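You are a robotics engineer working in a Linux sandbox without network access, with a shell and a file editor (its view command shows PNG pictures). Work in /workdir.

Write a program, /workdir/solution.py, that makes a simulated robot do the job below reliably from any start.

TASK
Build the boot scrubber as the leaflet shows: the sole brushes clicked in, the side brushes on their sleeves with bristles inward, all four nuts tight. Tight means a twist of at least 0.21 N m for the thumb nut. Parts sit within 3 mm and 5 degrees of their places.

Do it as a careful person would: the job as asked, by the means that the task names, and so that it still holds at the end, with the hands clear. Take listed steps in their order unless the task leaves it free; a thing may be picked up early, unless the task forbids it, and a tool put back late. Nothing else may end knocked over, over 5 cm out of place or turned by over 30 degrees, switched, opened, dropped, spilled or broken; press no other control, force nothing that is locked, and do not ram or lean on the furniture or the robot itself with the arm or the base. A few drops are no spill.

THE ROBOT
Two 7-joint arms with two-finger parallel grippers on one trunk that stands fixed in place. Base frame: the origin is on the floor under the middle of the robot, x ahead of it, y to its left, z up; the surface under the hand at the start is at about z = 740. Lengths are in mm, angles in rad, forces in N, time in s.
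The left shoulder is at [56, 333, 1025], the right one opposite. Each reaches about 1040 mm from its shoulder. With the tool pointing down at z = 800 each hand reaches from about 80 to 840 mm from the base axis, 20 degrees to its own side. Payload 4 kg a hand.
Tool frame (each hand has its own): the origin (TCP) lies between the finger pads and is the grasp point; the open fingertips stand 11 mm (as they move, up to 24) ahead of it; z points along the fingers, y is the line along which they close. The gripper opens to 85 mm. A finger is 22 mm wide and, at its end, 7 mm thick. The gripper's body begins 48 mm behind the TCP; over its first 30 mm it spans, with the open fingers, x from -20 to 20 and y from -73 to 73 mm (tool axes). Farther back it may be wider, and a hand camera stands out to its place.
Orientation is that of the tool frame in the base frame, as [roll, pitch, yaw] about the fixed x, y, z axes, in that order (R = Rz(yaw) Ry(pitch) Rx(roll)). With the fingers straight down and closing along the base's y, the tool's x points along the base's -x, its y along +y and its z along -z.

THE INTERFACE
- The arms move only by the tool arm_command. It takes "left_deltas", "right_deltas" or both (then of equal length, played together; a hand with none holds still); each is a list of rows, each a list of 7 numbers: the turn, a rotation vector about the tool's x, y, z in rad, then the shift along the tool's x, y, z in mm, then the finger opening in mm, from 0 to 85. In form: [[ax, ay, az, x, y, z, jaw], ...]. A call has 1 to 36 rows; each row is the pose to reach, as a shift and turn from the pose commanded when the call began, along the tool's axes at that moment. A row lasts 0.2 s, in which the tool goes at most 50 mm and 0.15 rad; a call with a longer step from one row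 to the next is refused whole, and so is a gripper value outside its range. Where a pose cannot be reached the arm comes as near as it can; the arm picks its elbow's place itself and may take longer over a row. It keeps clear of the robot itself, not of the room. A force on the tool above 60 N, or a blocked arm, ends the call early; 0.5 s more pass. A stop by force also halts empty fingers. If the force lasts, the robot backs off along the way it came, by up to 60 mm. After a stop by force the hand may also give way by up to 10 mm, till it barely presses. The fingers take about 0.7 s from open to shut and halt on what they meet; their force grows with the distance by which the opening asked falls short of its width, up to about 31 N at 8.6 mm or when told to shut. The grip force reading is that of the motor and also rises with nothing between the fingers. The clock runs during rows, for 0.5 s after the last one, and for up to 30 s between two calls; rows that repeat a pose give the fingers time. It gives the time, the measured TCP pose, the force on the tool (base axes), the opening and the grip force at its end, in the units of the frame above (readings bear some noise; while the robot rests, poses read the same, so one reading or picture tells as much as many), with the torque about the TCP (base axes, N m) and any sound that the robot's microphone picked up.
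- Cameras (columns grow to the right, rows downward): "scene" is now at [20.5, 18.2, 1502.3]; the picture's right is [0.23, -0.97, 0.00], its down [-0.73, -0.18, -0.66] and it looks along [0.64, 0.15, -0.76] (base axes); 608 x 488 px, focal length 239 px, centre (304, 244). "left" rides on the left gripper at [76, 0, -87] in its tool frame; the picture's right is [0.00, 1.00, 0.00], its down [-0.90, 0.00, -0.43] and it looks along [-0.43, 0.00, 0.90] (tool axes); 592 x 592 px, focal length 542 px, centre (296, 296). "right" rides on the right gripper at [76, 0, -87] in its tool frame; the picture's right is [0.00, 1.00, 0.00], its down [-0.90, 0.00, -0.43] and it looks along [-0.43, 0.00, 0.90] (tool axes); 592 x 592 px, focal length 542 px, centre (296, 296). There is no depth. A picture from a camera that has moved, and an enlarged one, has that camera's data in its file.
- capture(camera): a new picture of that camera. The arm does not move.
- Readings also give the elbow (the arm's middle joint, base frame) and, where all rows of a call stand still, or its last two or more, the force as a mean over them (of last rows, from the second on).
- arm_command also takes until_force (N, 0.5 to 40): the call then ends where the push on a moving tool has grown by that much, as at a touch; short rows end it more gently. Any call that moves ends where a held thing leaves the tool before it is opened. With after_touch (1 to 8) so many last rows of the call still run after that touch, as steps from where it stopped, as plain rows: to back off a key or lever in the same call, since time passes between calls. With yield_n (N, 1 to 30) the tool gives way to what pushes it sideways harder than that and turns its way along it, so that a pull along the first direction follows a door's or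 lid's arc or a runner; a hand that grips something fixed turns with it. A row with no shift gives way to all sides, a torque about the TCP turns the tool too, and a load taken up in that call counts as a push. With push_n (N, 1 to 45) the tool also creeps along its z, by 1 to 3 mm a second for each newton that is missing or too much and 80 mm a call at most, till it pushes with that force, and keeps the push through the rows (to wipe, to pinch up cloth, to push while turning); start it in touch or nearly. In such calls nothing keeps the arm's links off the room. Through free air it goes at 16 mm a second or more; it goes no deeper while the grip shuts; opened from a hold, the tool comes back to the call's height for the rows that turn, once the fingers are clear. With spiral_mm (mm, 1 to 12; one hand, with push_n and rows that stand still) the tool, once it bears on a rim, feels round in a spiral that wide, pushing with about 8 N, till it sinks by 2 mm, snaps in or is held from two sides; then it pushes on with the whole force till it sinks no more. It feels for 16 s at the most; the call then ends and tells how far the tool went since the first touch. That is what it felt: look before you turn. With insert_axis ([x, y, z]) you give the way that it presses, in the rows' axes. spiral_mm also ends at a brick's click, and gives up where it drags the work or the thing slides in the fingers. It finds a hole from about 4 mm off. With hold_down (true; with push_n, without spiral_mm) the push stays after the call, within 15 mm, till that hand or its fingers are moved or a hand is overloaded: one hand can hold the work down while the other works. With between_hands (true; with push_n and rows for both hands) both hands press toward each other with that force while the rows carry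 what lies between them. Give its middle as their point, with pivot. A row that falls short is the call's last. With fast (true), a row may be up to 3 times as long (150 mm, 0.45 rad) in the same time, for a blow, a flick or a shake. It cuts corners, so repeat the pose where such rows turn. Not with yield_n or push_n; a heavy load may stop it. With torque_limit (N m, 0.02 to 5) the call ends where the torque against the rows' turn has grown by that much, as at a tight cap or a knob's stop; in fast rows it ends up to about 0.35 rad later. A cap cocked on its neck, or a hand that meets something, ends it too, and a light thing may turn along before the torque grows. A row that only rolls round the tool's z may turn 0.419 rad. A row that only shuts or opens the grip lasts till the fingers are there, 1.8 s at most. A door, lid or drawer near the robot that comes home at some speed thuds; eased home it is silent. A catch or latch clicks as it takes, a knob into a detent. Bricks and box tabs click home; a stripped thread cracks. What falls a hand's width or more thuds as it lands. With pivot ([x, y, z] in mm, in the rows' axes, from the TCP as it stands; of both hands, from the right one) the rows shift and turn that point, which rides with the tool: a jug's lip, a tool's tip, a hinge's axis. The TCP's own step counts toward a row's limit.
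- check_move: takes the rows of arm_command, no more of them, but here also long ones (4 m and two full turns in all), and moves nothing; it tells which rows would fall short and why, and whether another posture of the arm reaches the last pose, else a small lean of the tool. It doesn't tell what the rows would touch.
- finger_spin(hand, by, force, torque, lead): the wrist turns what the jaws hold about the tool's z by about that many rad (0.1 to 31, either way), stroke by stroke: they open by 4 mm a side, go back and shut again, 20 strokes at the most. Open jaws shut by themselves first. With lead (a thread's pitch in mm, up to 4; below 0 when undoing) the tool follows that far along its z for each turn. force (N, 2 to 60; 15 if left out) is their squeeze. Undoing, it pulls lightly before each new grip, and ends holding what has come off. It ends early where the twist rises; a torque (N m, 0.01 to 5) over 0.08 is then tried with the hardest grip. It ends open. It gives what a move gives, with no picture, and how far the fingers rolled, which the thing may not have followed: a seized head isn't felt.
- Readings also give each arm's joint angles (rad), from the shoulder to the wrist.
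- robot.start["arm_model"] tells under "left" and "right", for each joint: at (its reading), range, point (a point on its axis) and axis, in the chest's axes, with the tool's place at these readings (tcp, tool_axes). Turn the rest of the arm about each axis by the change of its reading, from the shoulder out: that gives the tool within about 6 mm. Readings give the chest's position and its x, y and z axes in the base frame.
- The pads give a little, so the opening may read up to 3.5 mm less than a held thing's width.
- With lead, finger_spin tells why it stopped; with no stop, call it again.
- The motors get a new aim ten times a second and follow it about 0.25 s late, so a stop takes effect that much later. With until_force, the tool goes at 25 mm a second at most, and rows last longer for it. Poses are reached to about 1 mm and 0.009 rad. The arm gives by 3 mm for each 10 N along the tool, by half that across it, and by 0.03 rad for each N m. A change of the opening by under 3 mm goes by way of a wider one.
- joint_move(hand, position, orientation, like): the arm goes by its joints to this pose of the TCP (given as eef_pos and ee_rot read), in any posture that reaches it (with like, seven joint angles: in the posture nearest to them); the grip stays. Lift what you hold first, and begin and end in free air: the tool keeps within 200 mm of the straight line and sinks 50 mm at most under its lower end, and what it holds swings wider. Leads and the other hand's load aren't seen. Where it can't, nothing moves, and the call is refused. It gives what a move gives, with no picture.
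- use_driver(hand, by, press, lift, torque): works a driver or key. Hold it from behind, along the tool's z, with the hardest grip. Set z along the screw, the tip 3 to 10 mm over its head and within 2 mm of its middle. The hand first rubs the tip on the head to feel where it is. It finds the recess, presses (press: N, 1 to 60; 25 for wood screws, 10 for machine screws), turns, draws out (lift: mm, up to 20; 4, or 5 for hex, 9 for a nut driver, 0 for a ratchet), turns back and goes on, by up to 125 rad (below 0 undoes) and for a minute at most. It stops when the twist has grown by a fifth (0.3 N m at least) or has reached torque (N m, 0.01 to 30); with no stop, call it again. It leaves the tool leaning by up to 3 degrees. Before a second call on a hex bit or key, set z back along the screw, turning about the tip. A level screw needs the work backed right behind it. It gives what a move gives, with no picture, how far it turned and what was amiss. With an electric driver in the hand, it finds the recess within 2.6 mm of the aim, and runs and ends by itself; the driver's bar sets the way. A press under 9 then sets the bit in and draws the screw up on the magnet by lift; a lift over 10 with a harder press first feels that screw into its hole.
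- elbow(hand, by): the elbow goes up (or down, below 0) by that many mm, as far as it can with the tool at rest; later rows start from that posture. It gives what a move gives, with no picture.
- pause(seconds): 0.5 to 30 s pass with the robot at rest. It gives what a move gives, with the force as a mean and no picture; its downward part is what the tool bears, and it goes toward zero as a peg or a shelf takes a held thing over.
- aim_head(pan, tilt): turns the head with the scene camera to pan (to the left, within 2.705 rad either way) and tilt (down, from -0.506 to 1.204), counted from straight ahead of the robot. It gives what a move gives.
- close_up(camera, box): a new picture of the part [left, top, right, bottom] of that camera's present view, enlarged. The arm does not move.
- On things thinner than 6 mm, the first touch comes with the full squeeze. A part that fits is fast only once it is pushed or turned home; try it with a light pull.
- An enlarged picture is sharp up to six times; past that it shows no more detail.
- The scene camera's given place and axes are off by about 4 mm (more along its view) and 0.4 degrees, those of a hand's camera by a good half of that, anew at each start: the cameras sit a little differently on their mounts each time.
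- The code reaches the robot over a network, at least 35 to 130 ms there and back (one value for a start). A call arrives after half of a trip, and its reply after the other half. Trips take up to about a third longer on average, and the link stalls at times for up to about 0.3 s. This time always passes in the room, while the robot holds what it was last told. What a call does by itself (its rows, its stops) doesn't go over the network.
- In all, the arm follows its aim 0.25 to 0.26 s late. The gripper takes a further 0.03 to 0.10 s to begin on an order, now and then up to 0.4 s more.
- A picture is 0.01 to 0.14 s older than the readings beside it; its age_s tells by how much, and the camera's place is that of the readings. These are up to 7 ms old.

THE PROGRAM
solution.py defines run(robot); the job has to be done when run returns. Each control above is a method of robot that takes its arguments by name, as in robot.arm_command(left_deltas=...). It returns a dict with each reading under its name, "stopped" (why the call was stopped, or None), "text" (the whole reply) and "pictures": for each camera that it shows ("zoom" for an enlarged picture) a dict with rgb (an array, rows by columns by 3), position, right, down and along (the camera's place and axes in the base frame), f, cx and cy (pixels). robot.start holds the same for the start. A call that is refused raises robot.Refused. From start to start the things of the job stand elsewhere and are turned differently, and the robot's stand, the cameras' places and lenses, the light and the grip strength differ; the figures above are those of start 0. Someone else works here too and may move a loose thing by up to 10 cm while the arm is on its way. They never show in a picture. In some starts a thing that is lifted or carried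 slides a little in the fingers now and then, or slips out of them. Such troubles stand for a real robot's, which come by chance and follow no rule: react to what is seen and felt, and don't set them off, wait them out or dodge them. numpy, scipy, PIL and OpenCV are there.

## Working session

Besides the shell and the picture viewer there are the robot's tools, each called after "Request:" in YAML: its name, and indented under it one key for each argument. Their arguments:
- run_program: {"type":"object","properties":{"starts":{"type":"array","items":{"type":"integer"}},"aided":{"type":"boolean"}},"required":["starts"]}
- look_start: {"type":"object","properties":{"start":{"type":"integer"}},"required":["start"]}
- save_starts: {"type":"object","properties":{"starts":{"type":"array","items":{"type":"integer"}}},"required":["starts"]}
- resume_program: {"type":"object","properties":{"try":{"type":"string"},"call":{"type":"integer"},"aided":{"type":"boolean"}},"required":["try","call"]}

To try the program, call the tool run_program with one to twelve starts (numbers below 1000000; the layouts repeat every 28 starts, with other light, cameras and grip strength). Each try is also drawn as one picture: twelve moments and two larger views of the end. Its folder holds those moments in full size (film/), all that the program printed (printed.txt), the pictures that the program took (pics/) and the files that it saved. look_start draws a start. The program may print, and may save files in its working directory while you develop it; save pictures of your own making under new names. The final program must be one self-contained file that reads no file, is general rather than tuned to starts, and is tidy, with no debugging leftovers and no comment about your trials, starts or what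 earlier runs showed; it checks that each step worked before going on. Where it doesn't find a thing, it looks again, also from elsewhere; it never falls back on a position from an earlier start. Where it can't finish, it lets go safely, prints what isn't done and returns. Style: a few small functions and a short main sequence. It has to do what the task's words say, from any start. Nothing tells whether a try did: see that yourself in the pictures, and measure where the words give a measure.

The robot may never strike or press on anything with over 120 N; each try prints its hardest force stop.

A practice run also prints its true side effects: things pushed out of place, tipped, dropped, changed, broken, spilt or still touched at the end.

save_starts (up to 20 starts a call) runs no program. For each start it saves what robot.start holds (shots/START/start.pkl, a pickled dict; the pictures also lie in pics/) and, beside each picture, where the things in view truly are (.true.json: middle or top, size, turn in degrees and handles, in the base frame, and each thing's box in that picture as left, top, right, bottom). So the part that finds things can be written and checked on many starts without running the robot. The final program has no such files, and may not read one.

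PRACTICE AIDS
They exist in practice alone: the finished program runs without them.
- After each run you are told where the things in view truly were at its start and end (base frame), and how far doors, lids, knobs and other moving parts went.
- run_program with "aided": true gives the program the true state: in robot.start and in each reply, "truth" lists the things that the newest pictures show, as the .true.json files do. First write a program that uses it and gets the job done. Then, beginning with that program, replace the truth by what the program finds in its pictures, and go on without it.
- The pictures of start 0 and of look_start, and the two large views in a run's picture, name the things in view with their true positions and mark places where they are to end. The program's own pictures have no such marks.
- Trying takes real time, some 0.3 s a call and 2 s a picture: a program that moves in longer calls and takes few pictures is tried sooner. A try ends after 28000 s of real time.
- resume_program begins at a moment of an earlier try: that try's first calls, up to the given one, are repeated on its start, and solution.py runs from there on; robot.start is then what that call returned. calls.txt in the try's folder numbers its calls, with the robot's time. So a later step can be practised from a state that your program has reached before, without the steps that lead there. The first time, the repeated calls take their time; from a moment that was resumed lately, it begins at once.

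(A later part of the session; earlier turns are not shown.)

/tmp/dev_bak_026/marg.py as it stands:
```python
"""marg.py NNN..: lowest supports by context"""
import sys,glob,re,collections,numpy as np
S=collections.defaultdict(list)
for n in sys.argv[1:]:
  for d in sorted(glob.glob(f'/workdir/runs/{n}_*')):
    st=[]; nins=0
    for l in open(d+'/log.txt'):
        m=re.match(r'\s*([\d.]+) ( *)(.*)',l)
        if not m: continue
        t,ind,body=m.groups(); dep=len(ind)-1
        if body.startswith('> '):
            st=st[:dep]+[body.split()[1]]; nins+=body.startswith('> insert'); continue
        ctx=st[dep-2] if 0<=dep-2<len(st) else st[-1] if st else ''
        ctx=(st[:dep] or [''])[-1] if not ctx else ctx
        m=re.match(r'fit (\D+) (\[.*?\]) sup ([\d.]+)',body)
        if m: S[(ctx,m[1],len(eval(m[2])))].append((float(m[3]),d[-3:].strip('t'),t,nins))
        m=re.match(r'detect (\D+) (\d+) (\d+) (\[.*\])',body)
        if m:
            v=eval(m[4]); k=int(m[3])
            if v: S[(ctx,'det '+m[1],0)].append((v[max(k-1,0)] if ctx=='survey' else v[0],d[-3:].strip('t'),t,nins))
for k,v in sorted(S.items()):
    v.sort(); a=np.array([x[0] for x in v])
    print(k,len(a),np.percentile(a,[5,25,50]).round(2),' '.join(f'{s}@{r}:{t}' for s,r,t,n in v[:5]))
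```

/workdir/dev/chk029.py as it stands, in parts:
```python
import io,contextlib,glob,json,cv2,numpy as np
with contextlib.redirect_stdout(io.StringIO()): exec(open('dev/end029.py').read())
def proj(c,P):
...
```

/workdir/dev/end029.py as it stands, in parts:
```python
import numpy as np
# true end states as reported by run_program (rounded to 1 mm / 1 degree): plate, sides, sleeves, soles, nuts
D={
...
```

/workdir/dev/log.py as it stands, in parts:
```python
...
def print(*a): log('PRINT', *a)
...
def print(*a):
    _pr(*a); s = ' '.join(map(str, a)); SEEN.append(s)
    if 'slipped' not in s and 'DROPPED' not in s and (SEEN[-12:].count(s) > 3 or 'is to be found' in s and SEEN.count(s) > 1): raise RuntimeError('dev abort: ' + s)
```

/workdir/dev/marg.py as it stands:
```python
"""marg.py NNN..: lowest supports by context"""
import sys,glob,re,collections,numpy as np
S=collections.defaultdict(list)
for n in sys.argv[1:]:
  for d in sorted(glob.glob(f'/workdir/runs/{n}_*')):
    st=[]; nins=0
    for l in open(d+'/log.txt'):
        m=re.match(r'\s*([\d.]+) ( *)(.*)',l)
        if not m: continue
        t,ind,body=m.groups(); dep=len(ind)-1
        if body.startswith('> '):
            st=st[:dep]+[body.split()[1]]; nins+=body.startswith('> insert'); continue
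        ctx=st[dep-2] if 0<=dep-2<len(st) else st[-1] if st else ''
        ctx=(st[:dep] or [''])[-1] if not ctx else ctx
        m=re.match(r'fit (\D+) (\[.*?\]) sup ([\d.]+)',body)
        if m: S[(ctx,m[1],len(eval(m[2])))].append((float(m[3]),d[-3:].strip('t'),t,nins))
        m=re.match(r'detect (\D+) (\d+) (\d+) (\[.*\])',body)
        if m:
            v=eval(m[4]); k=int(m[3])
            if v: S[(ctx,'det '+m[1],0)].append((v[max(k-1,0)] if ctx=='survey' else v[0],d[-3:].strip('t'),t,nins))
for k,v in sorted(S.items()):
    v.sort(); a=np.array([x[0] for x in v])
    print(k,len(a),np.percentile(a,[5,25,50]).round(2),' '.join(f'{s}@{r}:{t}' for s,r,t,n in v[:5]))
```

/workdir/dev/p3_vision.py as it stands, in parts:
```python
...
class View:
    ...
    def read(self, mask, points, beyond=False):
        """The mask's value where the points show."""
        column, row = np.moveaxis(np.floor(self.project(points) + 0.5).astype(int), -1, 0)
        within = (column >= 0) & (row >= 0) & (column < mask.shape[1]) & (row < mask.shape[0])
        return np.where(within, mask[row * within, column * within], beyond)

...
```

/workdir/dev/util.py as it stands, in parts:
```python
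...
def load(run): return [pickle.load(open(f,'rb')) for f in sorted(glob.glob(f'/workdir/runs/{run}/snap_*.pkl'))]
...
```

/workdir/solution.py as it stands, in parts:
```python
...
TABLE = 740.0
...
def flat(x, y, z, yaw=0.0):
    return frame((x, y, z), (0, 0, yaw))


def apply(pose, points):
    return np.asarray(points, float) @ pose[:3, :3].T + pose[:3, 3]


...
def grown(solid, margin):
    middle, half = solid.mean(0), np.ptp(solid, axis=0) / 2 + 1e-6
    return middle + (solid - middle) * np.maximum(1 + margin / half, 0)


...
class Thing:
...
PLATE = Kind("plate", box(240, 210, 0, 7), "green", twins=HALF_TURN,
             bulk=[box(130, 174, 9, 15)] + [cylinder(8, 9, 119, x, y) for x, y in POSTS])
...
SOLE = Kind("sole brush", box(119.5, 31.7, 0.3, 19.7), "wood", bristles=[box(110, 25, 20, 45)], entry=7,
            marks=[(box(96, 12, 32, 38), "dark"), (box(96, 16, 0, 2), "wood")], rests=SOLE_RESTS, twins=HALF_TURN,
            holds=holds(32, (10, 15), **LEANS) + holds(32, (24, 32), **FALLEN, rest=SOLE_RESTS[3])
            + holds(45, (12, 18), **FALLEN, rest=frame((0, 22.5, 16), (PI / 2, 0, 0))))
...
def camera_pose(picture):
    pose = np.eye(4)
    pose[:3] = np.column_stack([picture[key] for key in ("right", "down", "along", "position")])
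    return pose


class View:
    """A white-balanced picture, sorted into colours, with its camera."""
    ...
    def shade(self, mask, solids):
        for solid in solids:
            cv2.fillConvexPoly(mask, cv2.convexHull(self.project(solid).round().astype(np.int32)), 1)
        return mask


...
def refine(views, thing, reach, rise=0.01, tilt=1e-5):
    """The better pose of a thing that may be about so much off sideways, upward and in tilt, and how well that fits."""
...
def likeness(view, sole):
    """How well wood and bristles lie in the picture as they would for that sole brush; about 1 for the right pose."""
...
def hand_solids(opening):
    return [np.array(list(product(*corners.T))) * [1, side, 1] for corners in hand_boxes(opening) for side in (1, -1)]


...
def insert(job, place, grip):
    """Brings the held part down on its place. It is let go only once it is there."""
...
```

```bash
cd /workdir; ls runs/030_start325/film; ls runs/030_start325/pics/*.png | wc -l; ls runs/030_start325/pics/*.png | xargs -n1 basename | head -90 | tr '\n' ' '; mkdir -p /workdir/keep325; cp $(ls runs/030_start325/pics/* | head -260) keep325/
```

```text
00_0s.png
01_98s.png
02_166s.png
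03_330s.png
04_502s.png
05_830s.png
06_1025s.png
07_1361s.png
08_1619s.png
09_2127s.png
10_2408s.png
11_2789s.png
373
000_left.png 000_right.png 000_scene.png 026_scene.png 027_zoom.png 028_zoom.png 029_zoom.png 035_left.png 038_left.png 042_left.png 045_left.png 049_left.png 052_left.png 065_right.png 068_right.png 072_right.png 076_right.png 079_right.png 083_right.png 094_scene.png 095_zoom.png 096_zoom.png 097_zoom.png 1000_right.png 1007_right.png 100_left.png 1014_right.png 1022_right.png 1025_right.png 1028_right.png 1031_right.png 1034_right.png 1041_right.png 1049_right.png 104_left.png 1056_right.png 1065_scene.png 1066_zoom.png 1067_zoom.png 1068_zoom.png 1071_left.png 1074_left.png 1078_left.png 1081_left.png 1084_left.png 1087_left.png 1090_left.png 1093_left.png 1096_left.png 1099_left.png 109_left.png 1104_left.png 1107_left.png 1110_left.png 1113_left.png 1116_left.png 1119_left.png 1122_left.png 1125_left.png 1132_left.png 1139_left.png 113_left.png 1146_left.png 1153_left.png 1162_left.png 1169_left.png 1176_left.png 1179_left.png 1182_left.png 1185_left.png 1188_left.png 1191_left.png 1194_left.png 1201_left.png 1208_left.png 1215_left.png 1224_right.png 1227_right.png 1230_right.png 1233_right.png 1240_right.png 1247_right.png 124_left.png 1254_right.png 1261_right.png 1269_right.png 1272_right.png 1275_right.png 1278_right.png 1281_right.png xargs: basename: terminated by signal 13
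```

View /workdir/runs/030_start325/film.png

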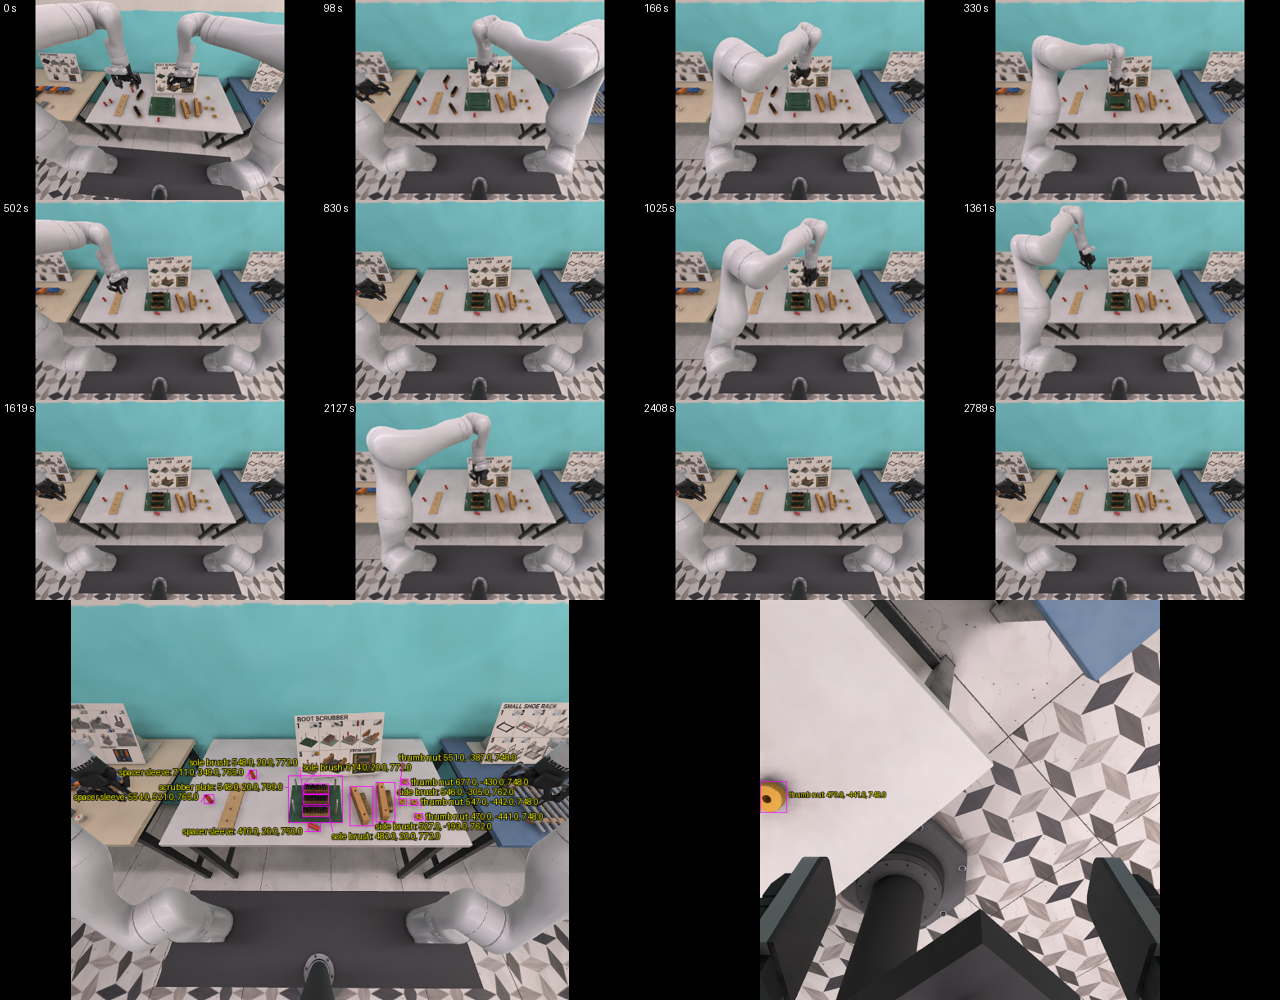

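```bash
cd /workdir; rm -rf keep325; python - <<'E'
import glob,json,cv2,numpy as np,os
fs=sorted(glob.glob('runs/030_start325/pics/*.png'),key=lambda f:int(os.path.basename(f).split('_')[0]))
for f in fs[36:80]:
    c=json.load(open(f[:-3]+'json')); print(os.path.basename(f)[:-4],np.round(c['position']).astype(int).tolist(),end=' | ')
E
echo; awk '$2>395 && $2<520' runs/030_start325/calls.txt | tr '\n' ';'
```

```text
220_left [762, 237, 908] | 235_left [548, -57, 995] | 248_left [548, -56, 1002] | 253_left [440, -12, 1018] | 256_left [446, -11, 939] | 274_scene [18, 0, 1495] | 275_zoom [18, 0, 1495] | 276_zoom [18, 0, 1495] | 277_zoom [18, 0, 1495] | 280_left [542, -9, 1128] | 283_left [573, 37, 1127] | 290_left [504, 632, 1018] | 293_left [500, 630, 937] | 312_scene [18, 0, 1495] | 313_zoom [18, 0, 1495] | 314_zoom [18, 0, 1495] | 315_zoom [18, 0, 1495] | 318_left [540, -11, 1126] | 321_left [569, 39, 1128] | 326_left [397, 137, 1127] | 329_left [545, 105, 1129] | 332_left [592, 272, 1128] | 335_left [448, 322, 1130] | 339_left [370, 184, 1127] | 342_left [523, 171, 1128] | 345_left [550, 340, 1126] | 348_left [401, 375, 1128] | 352_left [341, -14, 1129] | 356_left [466, -99, 1128] | 359_left [574, 34, 1128] | 362_left [460, 141, 1126] | 365_left [436, -24, 1130] | 368_left [572, -97, 1132] | 372_left [663, 47, 1132] | 375_left [541, 140, 1130] | 382_left [621, 180, 1128] | 389_left [720, 242, 1145] | 397_left [726, 287, 1146] | 404_left [640, 372, 1128] | 412_left [550, 50, 1117] | 420_left [683, 70, 1141] | 427_left [646, -3, 1142] | 430_left [588, 123, 1119] | 433_left [430, 400, 1123] | 
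250 395.9 s pause;251 395.9 s capture;252 412.1 s pause;253 415.9 s arm_command;254 416.9 s pause;255 417.7 s arm_command;256 418.7 s pause;257 418.8 s capture;258 423.0 s arm_command;259 424.1 s pause;260 424.1 s capture;261 425.0 s arm_command;262 426.0 s pause;263 428.4 s arm_command;264 429.4 s pause;265 430.6 s arm_command;266 432.6 s arm_command;267 433.6 s pause;268 437.0 s arm_command;269 438.1 s pause;270 439.0 s arm_command;271 440.1 s pause;272 441.1 s arm_command;273 442.1 s pause;274 445.1 s arm_command;275 446.1 s pause;276 448.2 s joint_move;277 449.2 s aim_head;278 449.3 s capture;279 449.4 s close_up;280 449.4 s close_up;281 449.5 s close_up;282 455.4 s arm_command;283 456.4 s pause;284 456.5 s capture;285 460.9 s arm_command;286 461.9 s pause;287 462.0 s capture;288 475.6 s pause;289 481.0 s arm_command;290 482.1 s pause;291 482.1 s capture;292 485.0 s arm_command;293 486.0 s pause;294 486.1 s capture;295 489.3 s arm_command;296 490.4 s pause;297 490.4 s capture;298 493.2 s arm_command;299 494.2 s pause;300 494.3 s capture;301 502.1 s arm_command;302 503.1 s pause;303 503.1 s capture;304 505.9 s arm_command;305 507.0 s pause;306 507.0 s capture;307 510.2 s arm_command;308 511.3 s pause;309 511.4 s capture;310 514.2 s arm_command;311 515.2 s pause;312 515.2 s capture;
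```

```bash
cd /workdir; python - <<'E'
import cv2,numpy as np
P='runs/030_start325/pics/'
def t(n,w=420,h=420):
    im=cv2.resize(cv2.imread(P+n+'.png'),(w,h),interpolation=cv2.INTER_AREA); cv2.putText(im,n,(4,18),0,0.6,(255,0,255),2); return im
r1=np.hstack([t('290_left'),t('293_left'),t('313_zoom')])
r2=np.hstack([t('275_zoom'),t('274_scene'),t('312_scene')])
cv2.imwrite('pics/f325.png',np.vstack([r1,r2]))
E
awk '$2>340 && $2<452' runs/030_start325/calls.txt | tr '\n' ';'
```

```text
208 340.1 s arm_command;209 341.1 s pause;210 343.7 s arm_command;211 345.2 s arm_command;212 346.2 s arm_command;213 347.9 s arm_command;214 349.0 s pause;215 349.7 s arm_command;216 350.8 s pause;217 350.8 s capture;218 352.0 s pause;219 353.0 s pause;220 355.2 s arm_command;221 356.3 s pause;222 356.3 s capture;223 360.2 s arm_command;224 361.3 s pause;225 361.4 s capture;226 362.3 s arm_command;227 363.3 s pause;228 365.7 s arm_command;229 366.7 s pause;230 367.9 s arm_command;231 369.8 s arm_command;232 370.9 s pause;233 372.4 s arm_command;234 373.5 s pause;235 374.4 s arm_command;236 375.5 s pause;237 376.4 s arm_command;238 377.5 s pause;239 381.0 s arm_command;240 382.1 s pause;241 383.1 s aim_head;242 383.1 s capture;243 383.2 s close_up;244 383.3 s close_up;245 383.4 s close_up;246 389.3 s arm_command;247 390.4 s pause;248 390.4 s capture;249 394.8 s arm_command;250 395.9 s pause;251 395.9 s capture;252 412.1 s pause;253 415.9 s arm_command;254 416.9 s pause;255 417.7 s arm_command;256 418.7 s pause;257 418.8 s capture;258 423.0 s arm_command;259 424.1 s pause;260 424.1 s capture;261 425.0 s arm_command;262 426.0 s pause;263 428.4 s arm_command;264 429.4 s pause;265 430.6 s arm_command;266 432.6 s arm_command;267 433.6 s pause;268 437.0 s arm_command;269 438.1 s pause;270 439.0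 s arm_command;271 440.1 s pause;272 441.1 s arm_command;273 442.1 s pause;274 445.1 s arm_command;275 446.1 s pause;276 448.2 s joint_move;277 449.2 s aim_head;278 449.3 s capture;279 449.4 s close_up;280 449.4 s close_up;281 449.5 s close_up;
```

View /workdir/pics/f325.png

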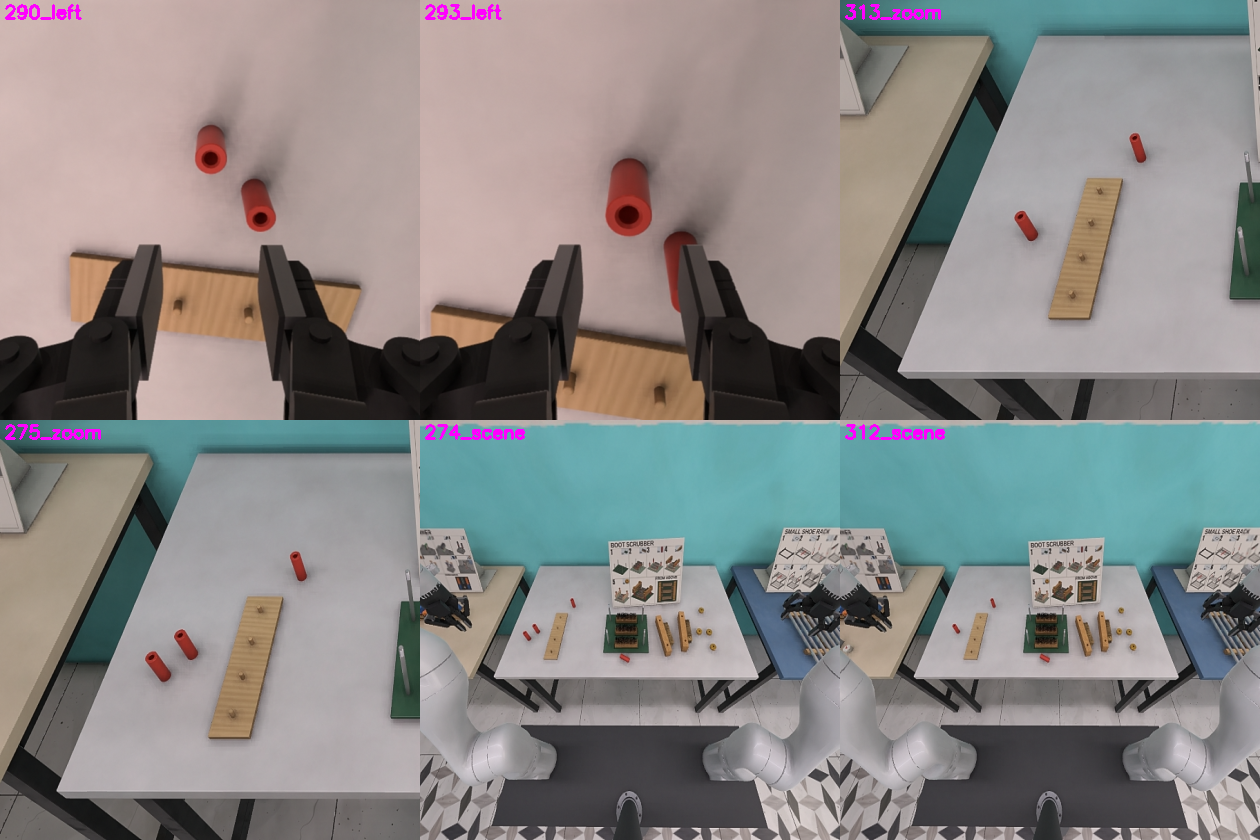

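```bash
cd /workdir; python - <<'E'
import glob,json,cv2,numpy as np,os
fs=sorted(glob.glob('runs/030_start325/pics/*.png'),key=lambda f:int(os.path.basename(f).split('_')[0]))
fs=[f for f in fs if int(os.path.basename(f).split('_')[0])>=312]
known=np.array([[416,26,750],[554,521,765],[711,349,765]])
hits=[]
for f in fs[:130]:
    c=json.load(open(f[:-3]+'json')); im=cv2.imread(f); h=cv2.cvtColor(im,cv2.COLOR_BGR2HSV)
    red=(((h[...,0]<5)|(h[...,0]>174))&(h[...,1]>120)&(h[...,2]>45)).astype(np.uint8)
    n,lab,st,ce=cv2.connectedComponentsWithStats(red)
    for k in range(1,n):
        if st[k,4]<12: continue
        d=np.array(c['along'])+(ce[k,0]-c['cx'])/c['f']*np.array(c['right'])+(ce[k,1]-c['cy'])/c['f']*np.array(c['down']); d/=np.linalg.norm(d)
        o=np.array(c['position'])
        if min(np.linalg.norm(np.cross(known-o,d),axis=1))>35:
            T=o+d*(750-o[2])/d[2]; F=o+d*(10-o[2])/d[2]
            if T[0]<760 or abs(T[1])>350: hits.append((os.path.basename(f),st[k,4],ce[k].round().tolist(),T[:2].round().tolist(),F[:2].round().tolist()))
for h in hits[:25]: print(*h)
print(len(hits))
E
```

```text
314_zoom.png 21 [0.0, 155.0] [752.0, -99.0] [1481.0, -197.0]
315_zoom.png 45 [373.0, 155.0] [751.0, -97.0] [1479.0, -193.0]
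318_left.png 32 [17.0, 269.0] [748.0, 18.0] [1158.0, 75.0]
318_left.png 25 [51.0, 293.0] [730.0, 39.0] [1103.0, 138.0]
318_left.png 56 [20.0, 305.0] [754.0, 44.0] [1176.0, 151.0]
348_left.png 358 [139.0, 122.0] [332.0, 282.0] [196.0, 101.0]
365_left.png 177 [76.0, 387.0] [751.0, -98.0] [1365.0, -243.0]
368_left.png 79 [2.0, 100.0] [757.0, -20.0] [1114.0, 130.0]
368_left.png 14 [23.0, 172.0] [743.0, 27.0] [1075.0, 266.0]
368_left.png 28 [46.0, 200.0] [727.0, 44.0] [1028.0, 317.0]
368_left.png 50 [15.0, 207.0] [750.0, 54.0] [1094.0, 346.0]
368_left.png 23 [31.0, 265.0] [739.0, 98.0] [1061.0, 475.0]
375_left.png 28 [581.0, 155.0] [744.0, 78.0] [1138.0, -43.0]
375_left.png 23 [544.0, 215.0] [729.0, 34.0] [1095.0, -172.0]
375_left.png 48 [577.0, 224.0] [755.0, 29.0] [1170.0, -187.0]
375_left.png 130 [520.0, 380.0] [746.0, -109.0] [1145.0, -592.0]
382_left.png 12 [46.0, 22.0] [733.0, 70.0] [953.0, -144.0]
382_left.png 64 [20.0, 39.0] [753.0, 65.0] [1011.0, -159.0]
397_left.png 19 [543.0, 365.0] [738.0, 50.0] [760.0, -393.0]
397_left.png 22 [588.0, 382.0] [751.0, 13.0] [796.0, -497.0]
397_left.png 18 [573.0, 401.0] [732.0, 11.0] [744.0, -505.0]
412_left.png 176 [127.0, 179.0] [743.0, -104.0] [1133.0, -414.0]
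412_left.png 15 [295.0, 259.0] [727.0, 37.0] [1084.0, 12.0]
412_left.png 17 [257.0, 261.0] [745.0, 13.0] [1140.0, -60.0]
412_left.png 41 [281.0, 284.0] [752.0, 38.0] [1158.0, 14.0]
135
```

View /workdir/runs/030_start325/pics/348_left.png

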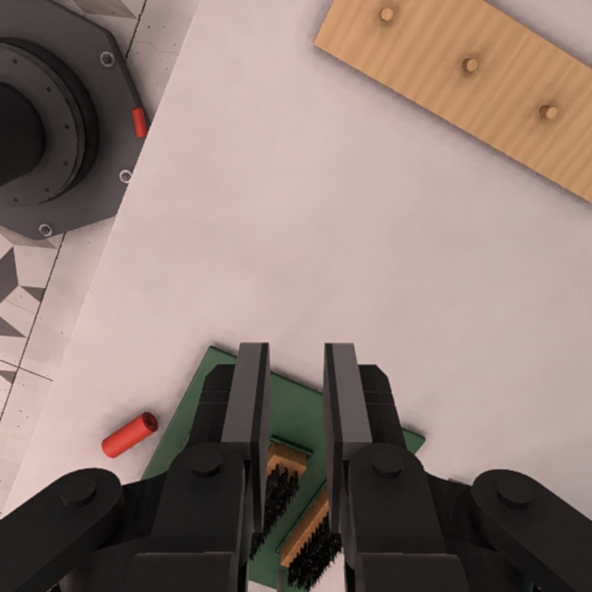

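```bash
cd /workdir; python - <<'E'
import glob,json,cv2,numpy as np,os
fs=sorted(glob.glob('runs/030_start325/pics/*.png'),key=lambda f:int(os.path.basename(f).split('_')[0]))
fs=[f for f in fs if int(os.path.basename(f).split('_')[0])>=312]
known=np.array([[416,26,750],[554,521,765],[711,349,765]])
for f in fs[:140]:
    c=json.load(open(f[:-3]+'json')); im=cv2.imread(f); h=cv2.cvtColor(im,cv2.COLOR_BGR2HSV)
    red=(((h[...,0]<5)|(h[...,0]>174))&(h[...,1]>120)&(h[...,2]>45)).astype(np.uint8)
    n,lab,st,ce=cv2.connectedComponentsWithStats(red)
    for k in range(1,n):
        if st[k,4]<12: continue
        d=np.array(c['along'])+(ce[k,0]-c['cx'])/c['f']*np.array(c['right'])+(ce[k,1]-c['cy'])/c['f']*np.array(c['down']); d/=np.linalg.norm(d)
        o=np.array(c['position'])
        if min(np.linalg.norm(np.cross(known-o,d),axis=1))>35:
            T=o+d*(750-o[2])/d[2]; F=o+d*(10-o[2])/d[2]
            if T[0]<700 and T[1]>-500 or T[1]>350: print(os.path.basename(f),st[k,4],ce[k].round().tolist(),'table',T[:2].round().tolist(),'floor',F[:2].round().tolist())
E
```

```text
348_left.png 358 [139.0, 122.0] table [332.0, 282.0] floor [196.0, 101.0]
443_left.png 409 [36.0, 89.0] table [297.0, 412.0] floor [195.0, 92.0]
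476_right.png 180 [474.0, 222.0] table [334.0, -178.0] floor [188.0, 135.0]
601_left.png 363 [139.0, 120.0] table [331.0, 281.0] floor [196.0, 101.0]
694_left.png 402 [37.0, 92.0] table [297.0, 411.0] floor [195.0, 92.0]
727_right.png 170 [475.0, 223.0] table [335.0, -179.0] floor [187.0, 136.0]
851_left.png 374 [140.0, 121.0] table [330.0, 282.0] floor [195.0, 101.0]
```

```bash
cd /workdir; python - <<'E'
src=open('dev/end029.py').read()
D='''D={
320:((581,50,-110),[(554,-24,821,-21),(608,123,821,160)],[(487,-13,774),(611,-60,774),(551,159,774),(675,113,774)],[(642,27,772,70),(581,50,772,-110),(519,73,772,70)],[(674,113,851),(611,-59,851),(551,159,851),(487,-14,851)]),
321:((486,53,-92),[(490,131,821,178),(483,-25,821,-3)],[(556,142,774),(424,148,774)],[(420,55,772,88),(552,51,772,88),(486,53,772,-92)],[(549,-41,851),(556,142,851),(424,147,851),(417,-37,851)]),
322:((492,-87,-20),[(418,-61,821,-110),(565,-114,821,70)],[(602,-57,774),(429,6,774),(384,-118,774),(556,-181,774)],[(470,-149,772,160),(515,-25,772,160),(492,-87,772,160)],[(556,-181,851),(383,-118,851),(429,6,851),(601,-57,851)]),
323:((611,36,-91),[(609,-41,821,-1),(612,114,821,179)],[(544,-54,774),(546,130,774),(679,127,774)],[(677,35,772,89),(611,36,772,-91),(545,37,772,-91)],[(679,127,851),(675,-57,851),(543,-55,851),(547,129,851)]),
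324:((502,-112,114),[(534,-182,821,24),(471,-40,821,-156)],[(600,-169,774),(478,-222,774),(525,-1,774),(404,-54,774)],[(562,-85,772,113),(502,-112,772,114),(441,-138,772,114)],[(478,-222,851),(599,-169,851),(525,-1,851),(404,-54,851)]),
326:((548,-80,-90),[(547,-158,821,0),(548,-2,821,-180)],[(482,-172,774),(481,12,774),(614,12,774),(614,-172,774)],[(482,-80,772,-90),(614,-80,772,90),(548,-80,772,90)],[(614,-172,851),(614,12,851),(482,-172,851),(482,12,851)]),
327:((606,-122,-87),[(603,-44,821,-177),(611,-200,821,3)],[(677,-211,774),(668,-28,774),(536,-34,774),(545,-218,774)],[(606,-122,772,-87),(672,-119,772,-87),(540,-126,772,-87)],[(668,-27,851),(677,-211,851),(545,-218,851),(536,-34,851)]),
328:((527,-45,-3),[(449,-41,821,-93),(605,-49,821,87)],[(623,16,774),(615,-116,774),(439,26,774),(431,-106,774)],[(531,21,772,177),(527,-45,772,-3),(524,-111,772,177)],[(623,16,851),(615,-116,851),(432,-106,851),(439,26,851)]),
329:((574,6,-92),[(577,84,821,178),(571,-71,821,-2)],[(506,-84,774),(643,96,774),(511,101,774)],[(574,6,772,-92),(508,8,772,-92),(640,4,772,-92)],[(637,-88,851),(510,100,851),(642,96,851),(505,-84,851)]),
330:((578,-15,176),[(657,-20,821,85),(500,-9,821,-95)],[(492,59,774),(482,-74,774),(665,-88,774),(675,43,774)],[(573,-81,772,175),(584,51,772,-5),(578,-15,772,175)],[(482,-74,851),(665,-88,851),(675,44,851),(492,58,851)]),
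331:((555,-63,94),[(560,-141,821,4),(549,16,821,-176)],[(483,24,774),(495,-159,774)],[(555,-63,772,-86),(489,-68,772,-86),(620,-58,772,94)],[(495,-159,851),(627,-150,851),(614,33,851),(482,24,851)]),
}
'''
open('dev/end030.py','w').write('import numpy as np\n'+D+src[src.index('posts='):])
E
python dev/end030.py; python - <<'E'
import glob,json,cv2,numpy as np,os
fs=sorted(glob.glob('/workdir/runs/030_start328/pics/*.png'),key=lambda f:int(os.path.basename(f).split('_')[0]))
print([os.path.basename(f)[:-4] for f in fs[19:60]])
k=[i for i,f in enumerate(fs) if 'scene' in f][3]
def t(f):
    im=cv2.resize(cv2.imread(f),(420,420),interpolation=cv2.INTER_AREA); cv2.putText(im,os.path.basename(f),(4,18),0,0.6,(255,0,255),2); return im
cv2.imwrite('/workdir/pics/f328.png',np.vstack([np.hstack([t(f) for f in fs[k-3:k]]),np.hstack([t(f) for f in fs[k+3:k+6]])]))
E
```

```text
320 soles 1.1 sleeves 1.1 (4 in view) sides 0.8 nuts 1.0 deg 1
321 soles 0.3 sleeves 1.1 (2 in view) sides 1.3 nuts 1.0 deg 1
322 soles 0.6 sleeves 1.1 (4 in view) sides 1.0 nuts 1.0 deg 0
323 soles 0.2 sleeves 1.1 (3 in view) sides 1.2 nuts 0.4 deg 0
324 soles 1.1 sleeves 1.4 (4 in view) sides 1.3 nuts 1.4 deg 1
326 soles 0.0 sleeves 1.0 (4 in view) sides 1.0 nuts 0.0 deg 0
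327 soles 0.6 sleeves 1.6 (4 in view) sides 1.1 nuts 1.0 deg 0
328 soles 0.6 sleeves 0.7 (4 in view) sides 0.1 nuts 0.7 deg 0
329 soles 0.3 sleeves 1.2 (3 in view) sides 1.0 nuts 1.3 deg 0
330 soles 1.4 sleeves 2.1 (4 in view) sides 1.3 nuts 1.4 deg 1
331 soles 0.9 sleeves 0.7 (2 in view) sides 1.3 nuts 0.8 deg 0
['095_scene', '096_zoom', '097_zoom', '098_zoom', '101_right', '105_right', '116_left', '120_left', '133_left', '147_left', '152_left', '156_left', '169_left', '182_left', '191_scene', '192_zoom', '193_zoom', '194_zoom', '197_right', '200_right', '219_left', '222_left', '235_left', '248_left', '253_left', '256_left', '267_left', '283_left', '288_left', '292_left', '306_left', '320_left', '325_left', '329_left', '341_left', '355_left', '360_left', '363_left', '383_scene', '384_zoom', '385_zoom']
```

View /workdir/pics/f328.png

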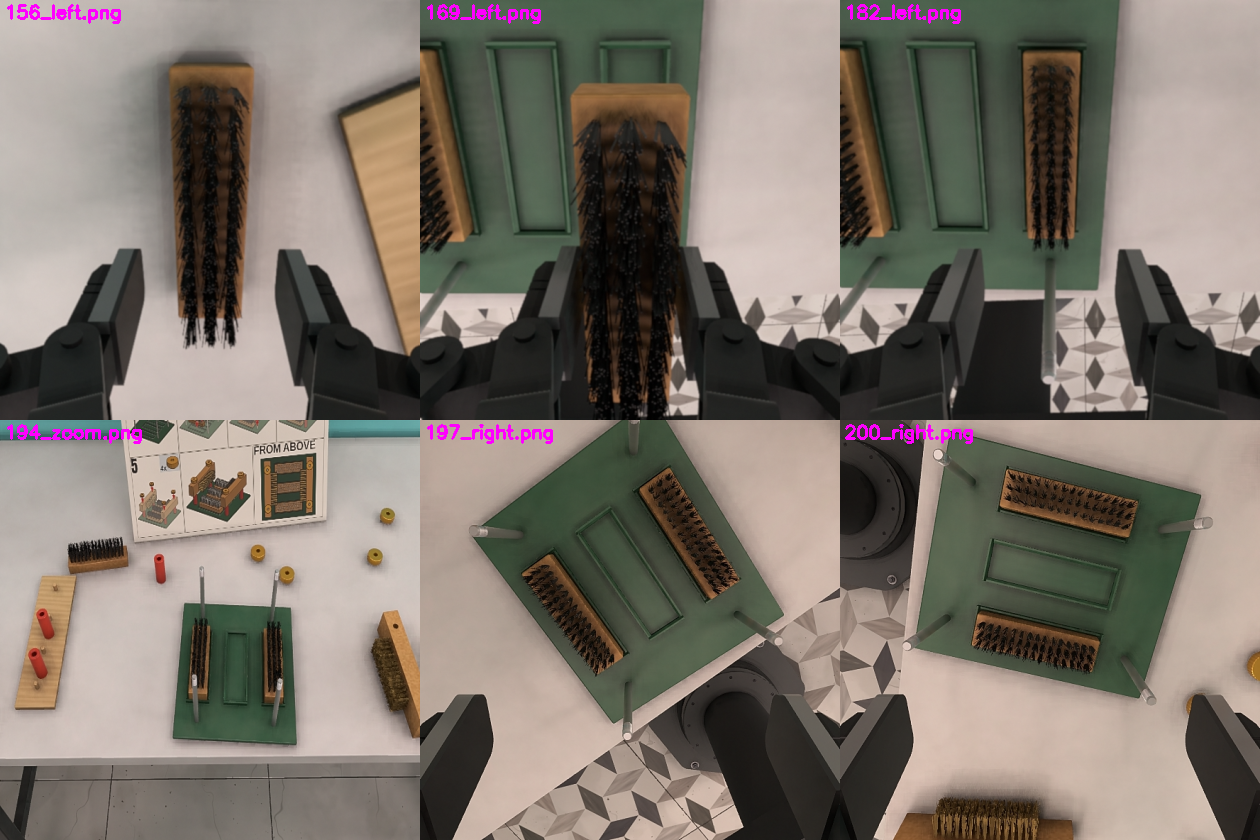

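```bash
cd /workdir; cat > dev/t328.py <<'E'
import sys,json; sys.path.insert(0,'/workdir')
from solution import *
np.set_printoptions(precision=2,suppress=True)
for name,y in (('147_left',66),('182_left',-66),('147_left',-66),('182_left',66)):
    f=f'/workdir/runs/030_start328/pics/{name}'
    pic=json.load(open(f+'.json')); pic['rgb']=cv2.imread(f+'.png')[...,::-1]
    v=View(pic,camera_pose(pic))
    plate=Thing(PLATE,flat(527,-45,TABLE,np.radians(-3)))
    plate.pose,sp=refine([v],plate,reach=6,rise=3)
    tool=v.pose@np.linalg.inv(np.c_[np.r_[np.array([[0,1,0],[-.902,0,-.431],[-.431,0,.902]]).T,[[0,0,0]]],[76,0,-87,1]])
    v.shade(v.hidden,[apply(tool,grown(s,0.7)) for s in hand_solids(45)[:8]])
    e=Thing(SOLE,plate.pose@flat(0,y,9))
    pose,s=refine([v],e,reach=3,rise=2)
    print(name,y,'plate',round(sp,2),'support',round(s,2),'off',(pose-e.pose)[:3,3],'like',round(likeness(v,Thing(SOLE,pose)),2))
E
python dev/t328.py; python dev/marg.py 025 2>/dev/null | head -20
```

```text
147_left 66 plate 0.84 support 0.96 off [1.   0.18 3.81] like 1.03
182_left -66 plate 0.85 support 0.87 off [ 1.16  0.71 11.86] like 1.06
147_left -66 plate 0.84 support 0.0 off [0. 0. 0.] like 0.07
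182_left 66 plate 0.85 support 0.95 off [ 0.1   0.1  -0.82] like 0.85
('calibrate_hand', 'plate', 6) 24 [0.93 0.94 0.95] 0.93@102:83.7 0.93@109:110.8 0.94@104:123.0 0.94@104:83.7 0.94@105:91.9
('check_hold', 'nut', 1) 96 [0.35 0.86 0.89] 0.16@106:1130.4 0.16@111:755.9 0.33@100:803.8 0.33@102:845.5 0.34@100:892.0
('check_hold', 'side brush', 1) 48 [0.94 0.99 1.  ] 0.86@106:1019.3 0.93@101:866.0 0.94@110:1103.4 0.94@110:1103.4 0.95@103:814.6
('check_hold', 'sleeve', 1) 96 [0.96 0.99 1.  ] 0.91@101:600.5 0.93@101:600.5 0.95@100:389.8 0.95@106:871.9 0.95@108:804.6
('check_hold', 'sole brush', 1) 70 [0.94 0.98 1.  ] 0.9@108:200.9 0.91@108:291.1 0.92@103:419.5 0.93@104:256.2 0.95@101:188.8
('confirm', 'nut', 1) 144 [0.86 0.88 0.92] 0.78@104:1676.5 0.83@111:728.0 0.85@101:2246.2 0.85@102:1820.0 0.85@105:1981.5
('confirm', 'side brush', 1) 24 [0.94 0.96 0.96] 0.91@106:1036.2 0.94@105:879.0 0.94@106:935.7 0.95@110:1076.6 0.95@111:690.5
('confirm', 'sleeve', 1) 48 [0.7  0.75 0.8 ] 0.68@108:453.7 0.69@103:503.9 0.69@104:555.5 0.71@100:609.0 0.71@110:753.7
('confirm', 'sole brush', 1) 33 [0.98 0.98 0.98] 0.97@108:309.5 0.97@111:290.8 0.98@100:222.5 0.98@100:265.1 0.98@100:354.9
('measure_plate', 'det leaflet', 0) 40 [0.79 0.86 0.94] 0.78@111:212.5 0.79@108:148.8 0.79@109:139.5 0.81@110:573.5 0.84@108:1190.1
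('measure_plate', 'det nut', 0) 40 [0.97 0.98 0.99] 0.94@101:1375.2 0.97@109:277.1 0.97@110:389.6 0.98@100:146.9 0.98@104:149.3
('measure_plate', 'det peg board', 0) 40 [0.87 0.89 0.92] 0.84@110:456.1 0.86@103:150.7 0.87@108:546.5 0.87@111:212.5 0.88@106:158.0
('measure_plate', 'det side brush', 0) 37 [0.98 0.99 0.99] 0.98@110:312.6 0.98@110:389.6 0.98@110:573.5 0.99@101:1066.8 0.99@101:1134.1
('measure_plate', 'det sleeve', 0) 33 [0.97 1.   1.  ] 0.62@108:546.5 0.93@105:541.0 1.0@100:146.9 1.0@101:143.1 1.0@101:311.5
('measure_plate', 'det sole brush', 0) 29 [0.98 1.   1.  ] 0.96@105:277.7 0.97@108:271.0 1.0@100:146.9 1.0@101:143.1 1.0@101:311.5
('measure_plate', 'nut', 1) 16 [0.05 0.06 0.06] 0.05@106:1058.9 0.05@108:1091.5 0.06@106:1058.9 0.06@106:1058.9 0.06@106:1058.9
('measure_plate', 'plate', 1) 40 [0.9  0.96 0.97] 0.89@101:1066.8 0.89@101:1134.1 0.9@101:1375.2 0.93@102:146.1 0.94@108:245.0
('measure_plate', 'plate', 2) 41 [0.93 0.93 0.94] 0.93@101:143.1 0.93@101:814.7 0.93@105:153.1 0.93@106:286.3 0.93@106:497.9
('measure_plate', 'side brush', 1) 12 [0. 0. 0.] 0.0@101:1066.8 0.0@101:1066.8 0.0@101:1134.1 0.0@101:1134.1 0.0@101:814.7
('measure_plate', 'sleeve', 1) 12 [0. 0. 0.] 0.0@101:559.0 0.0@101:559.0 0.0@101:559.0 0.0@101:559.0 0.0@101:559.0
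```

```bash
cd /workdir; cmp solution.py runs/030_start320/solution.py && echo unchanged
```

```text
unchanged
```

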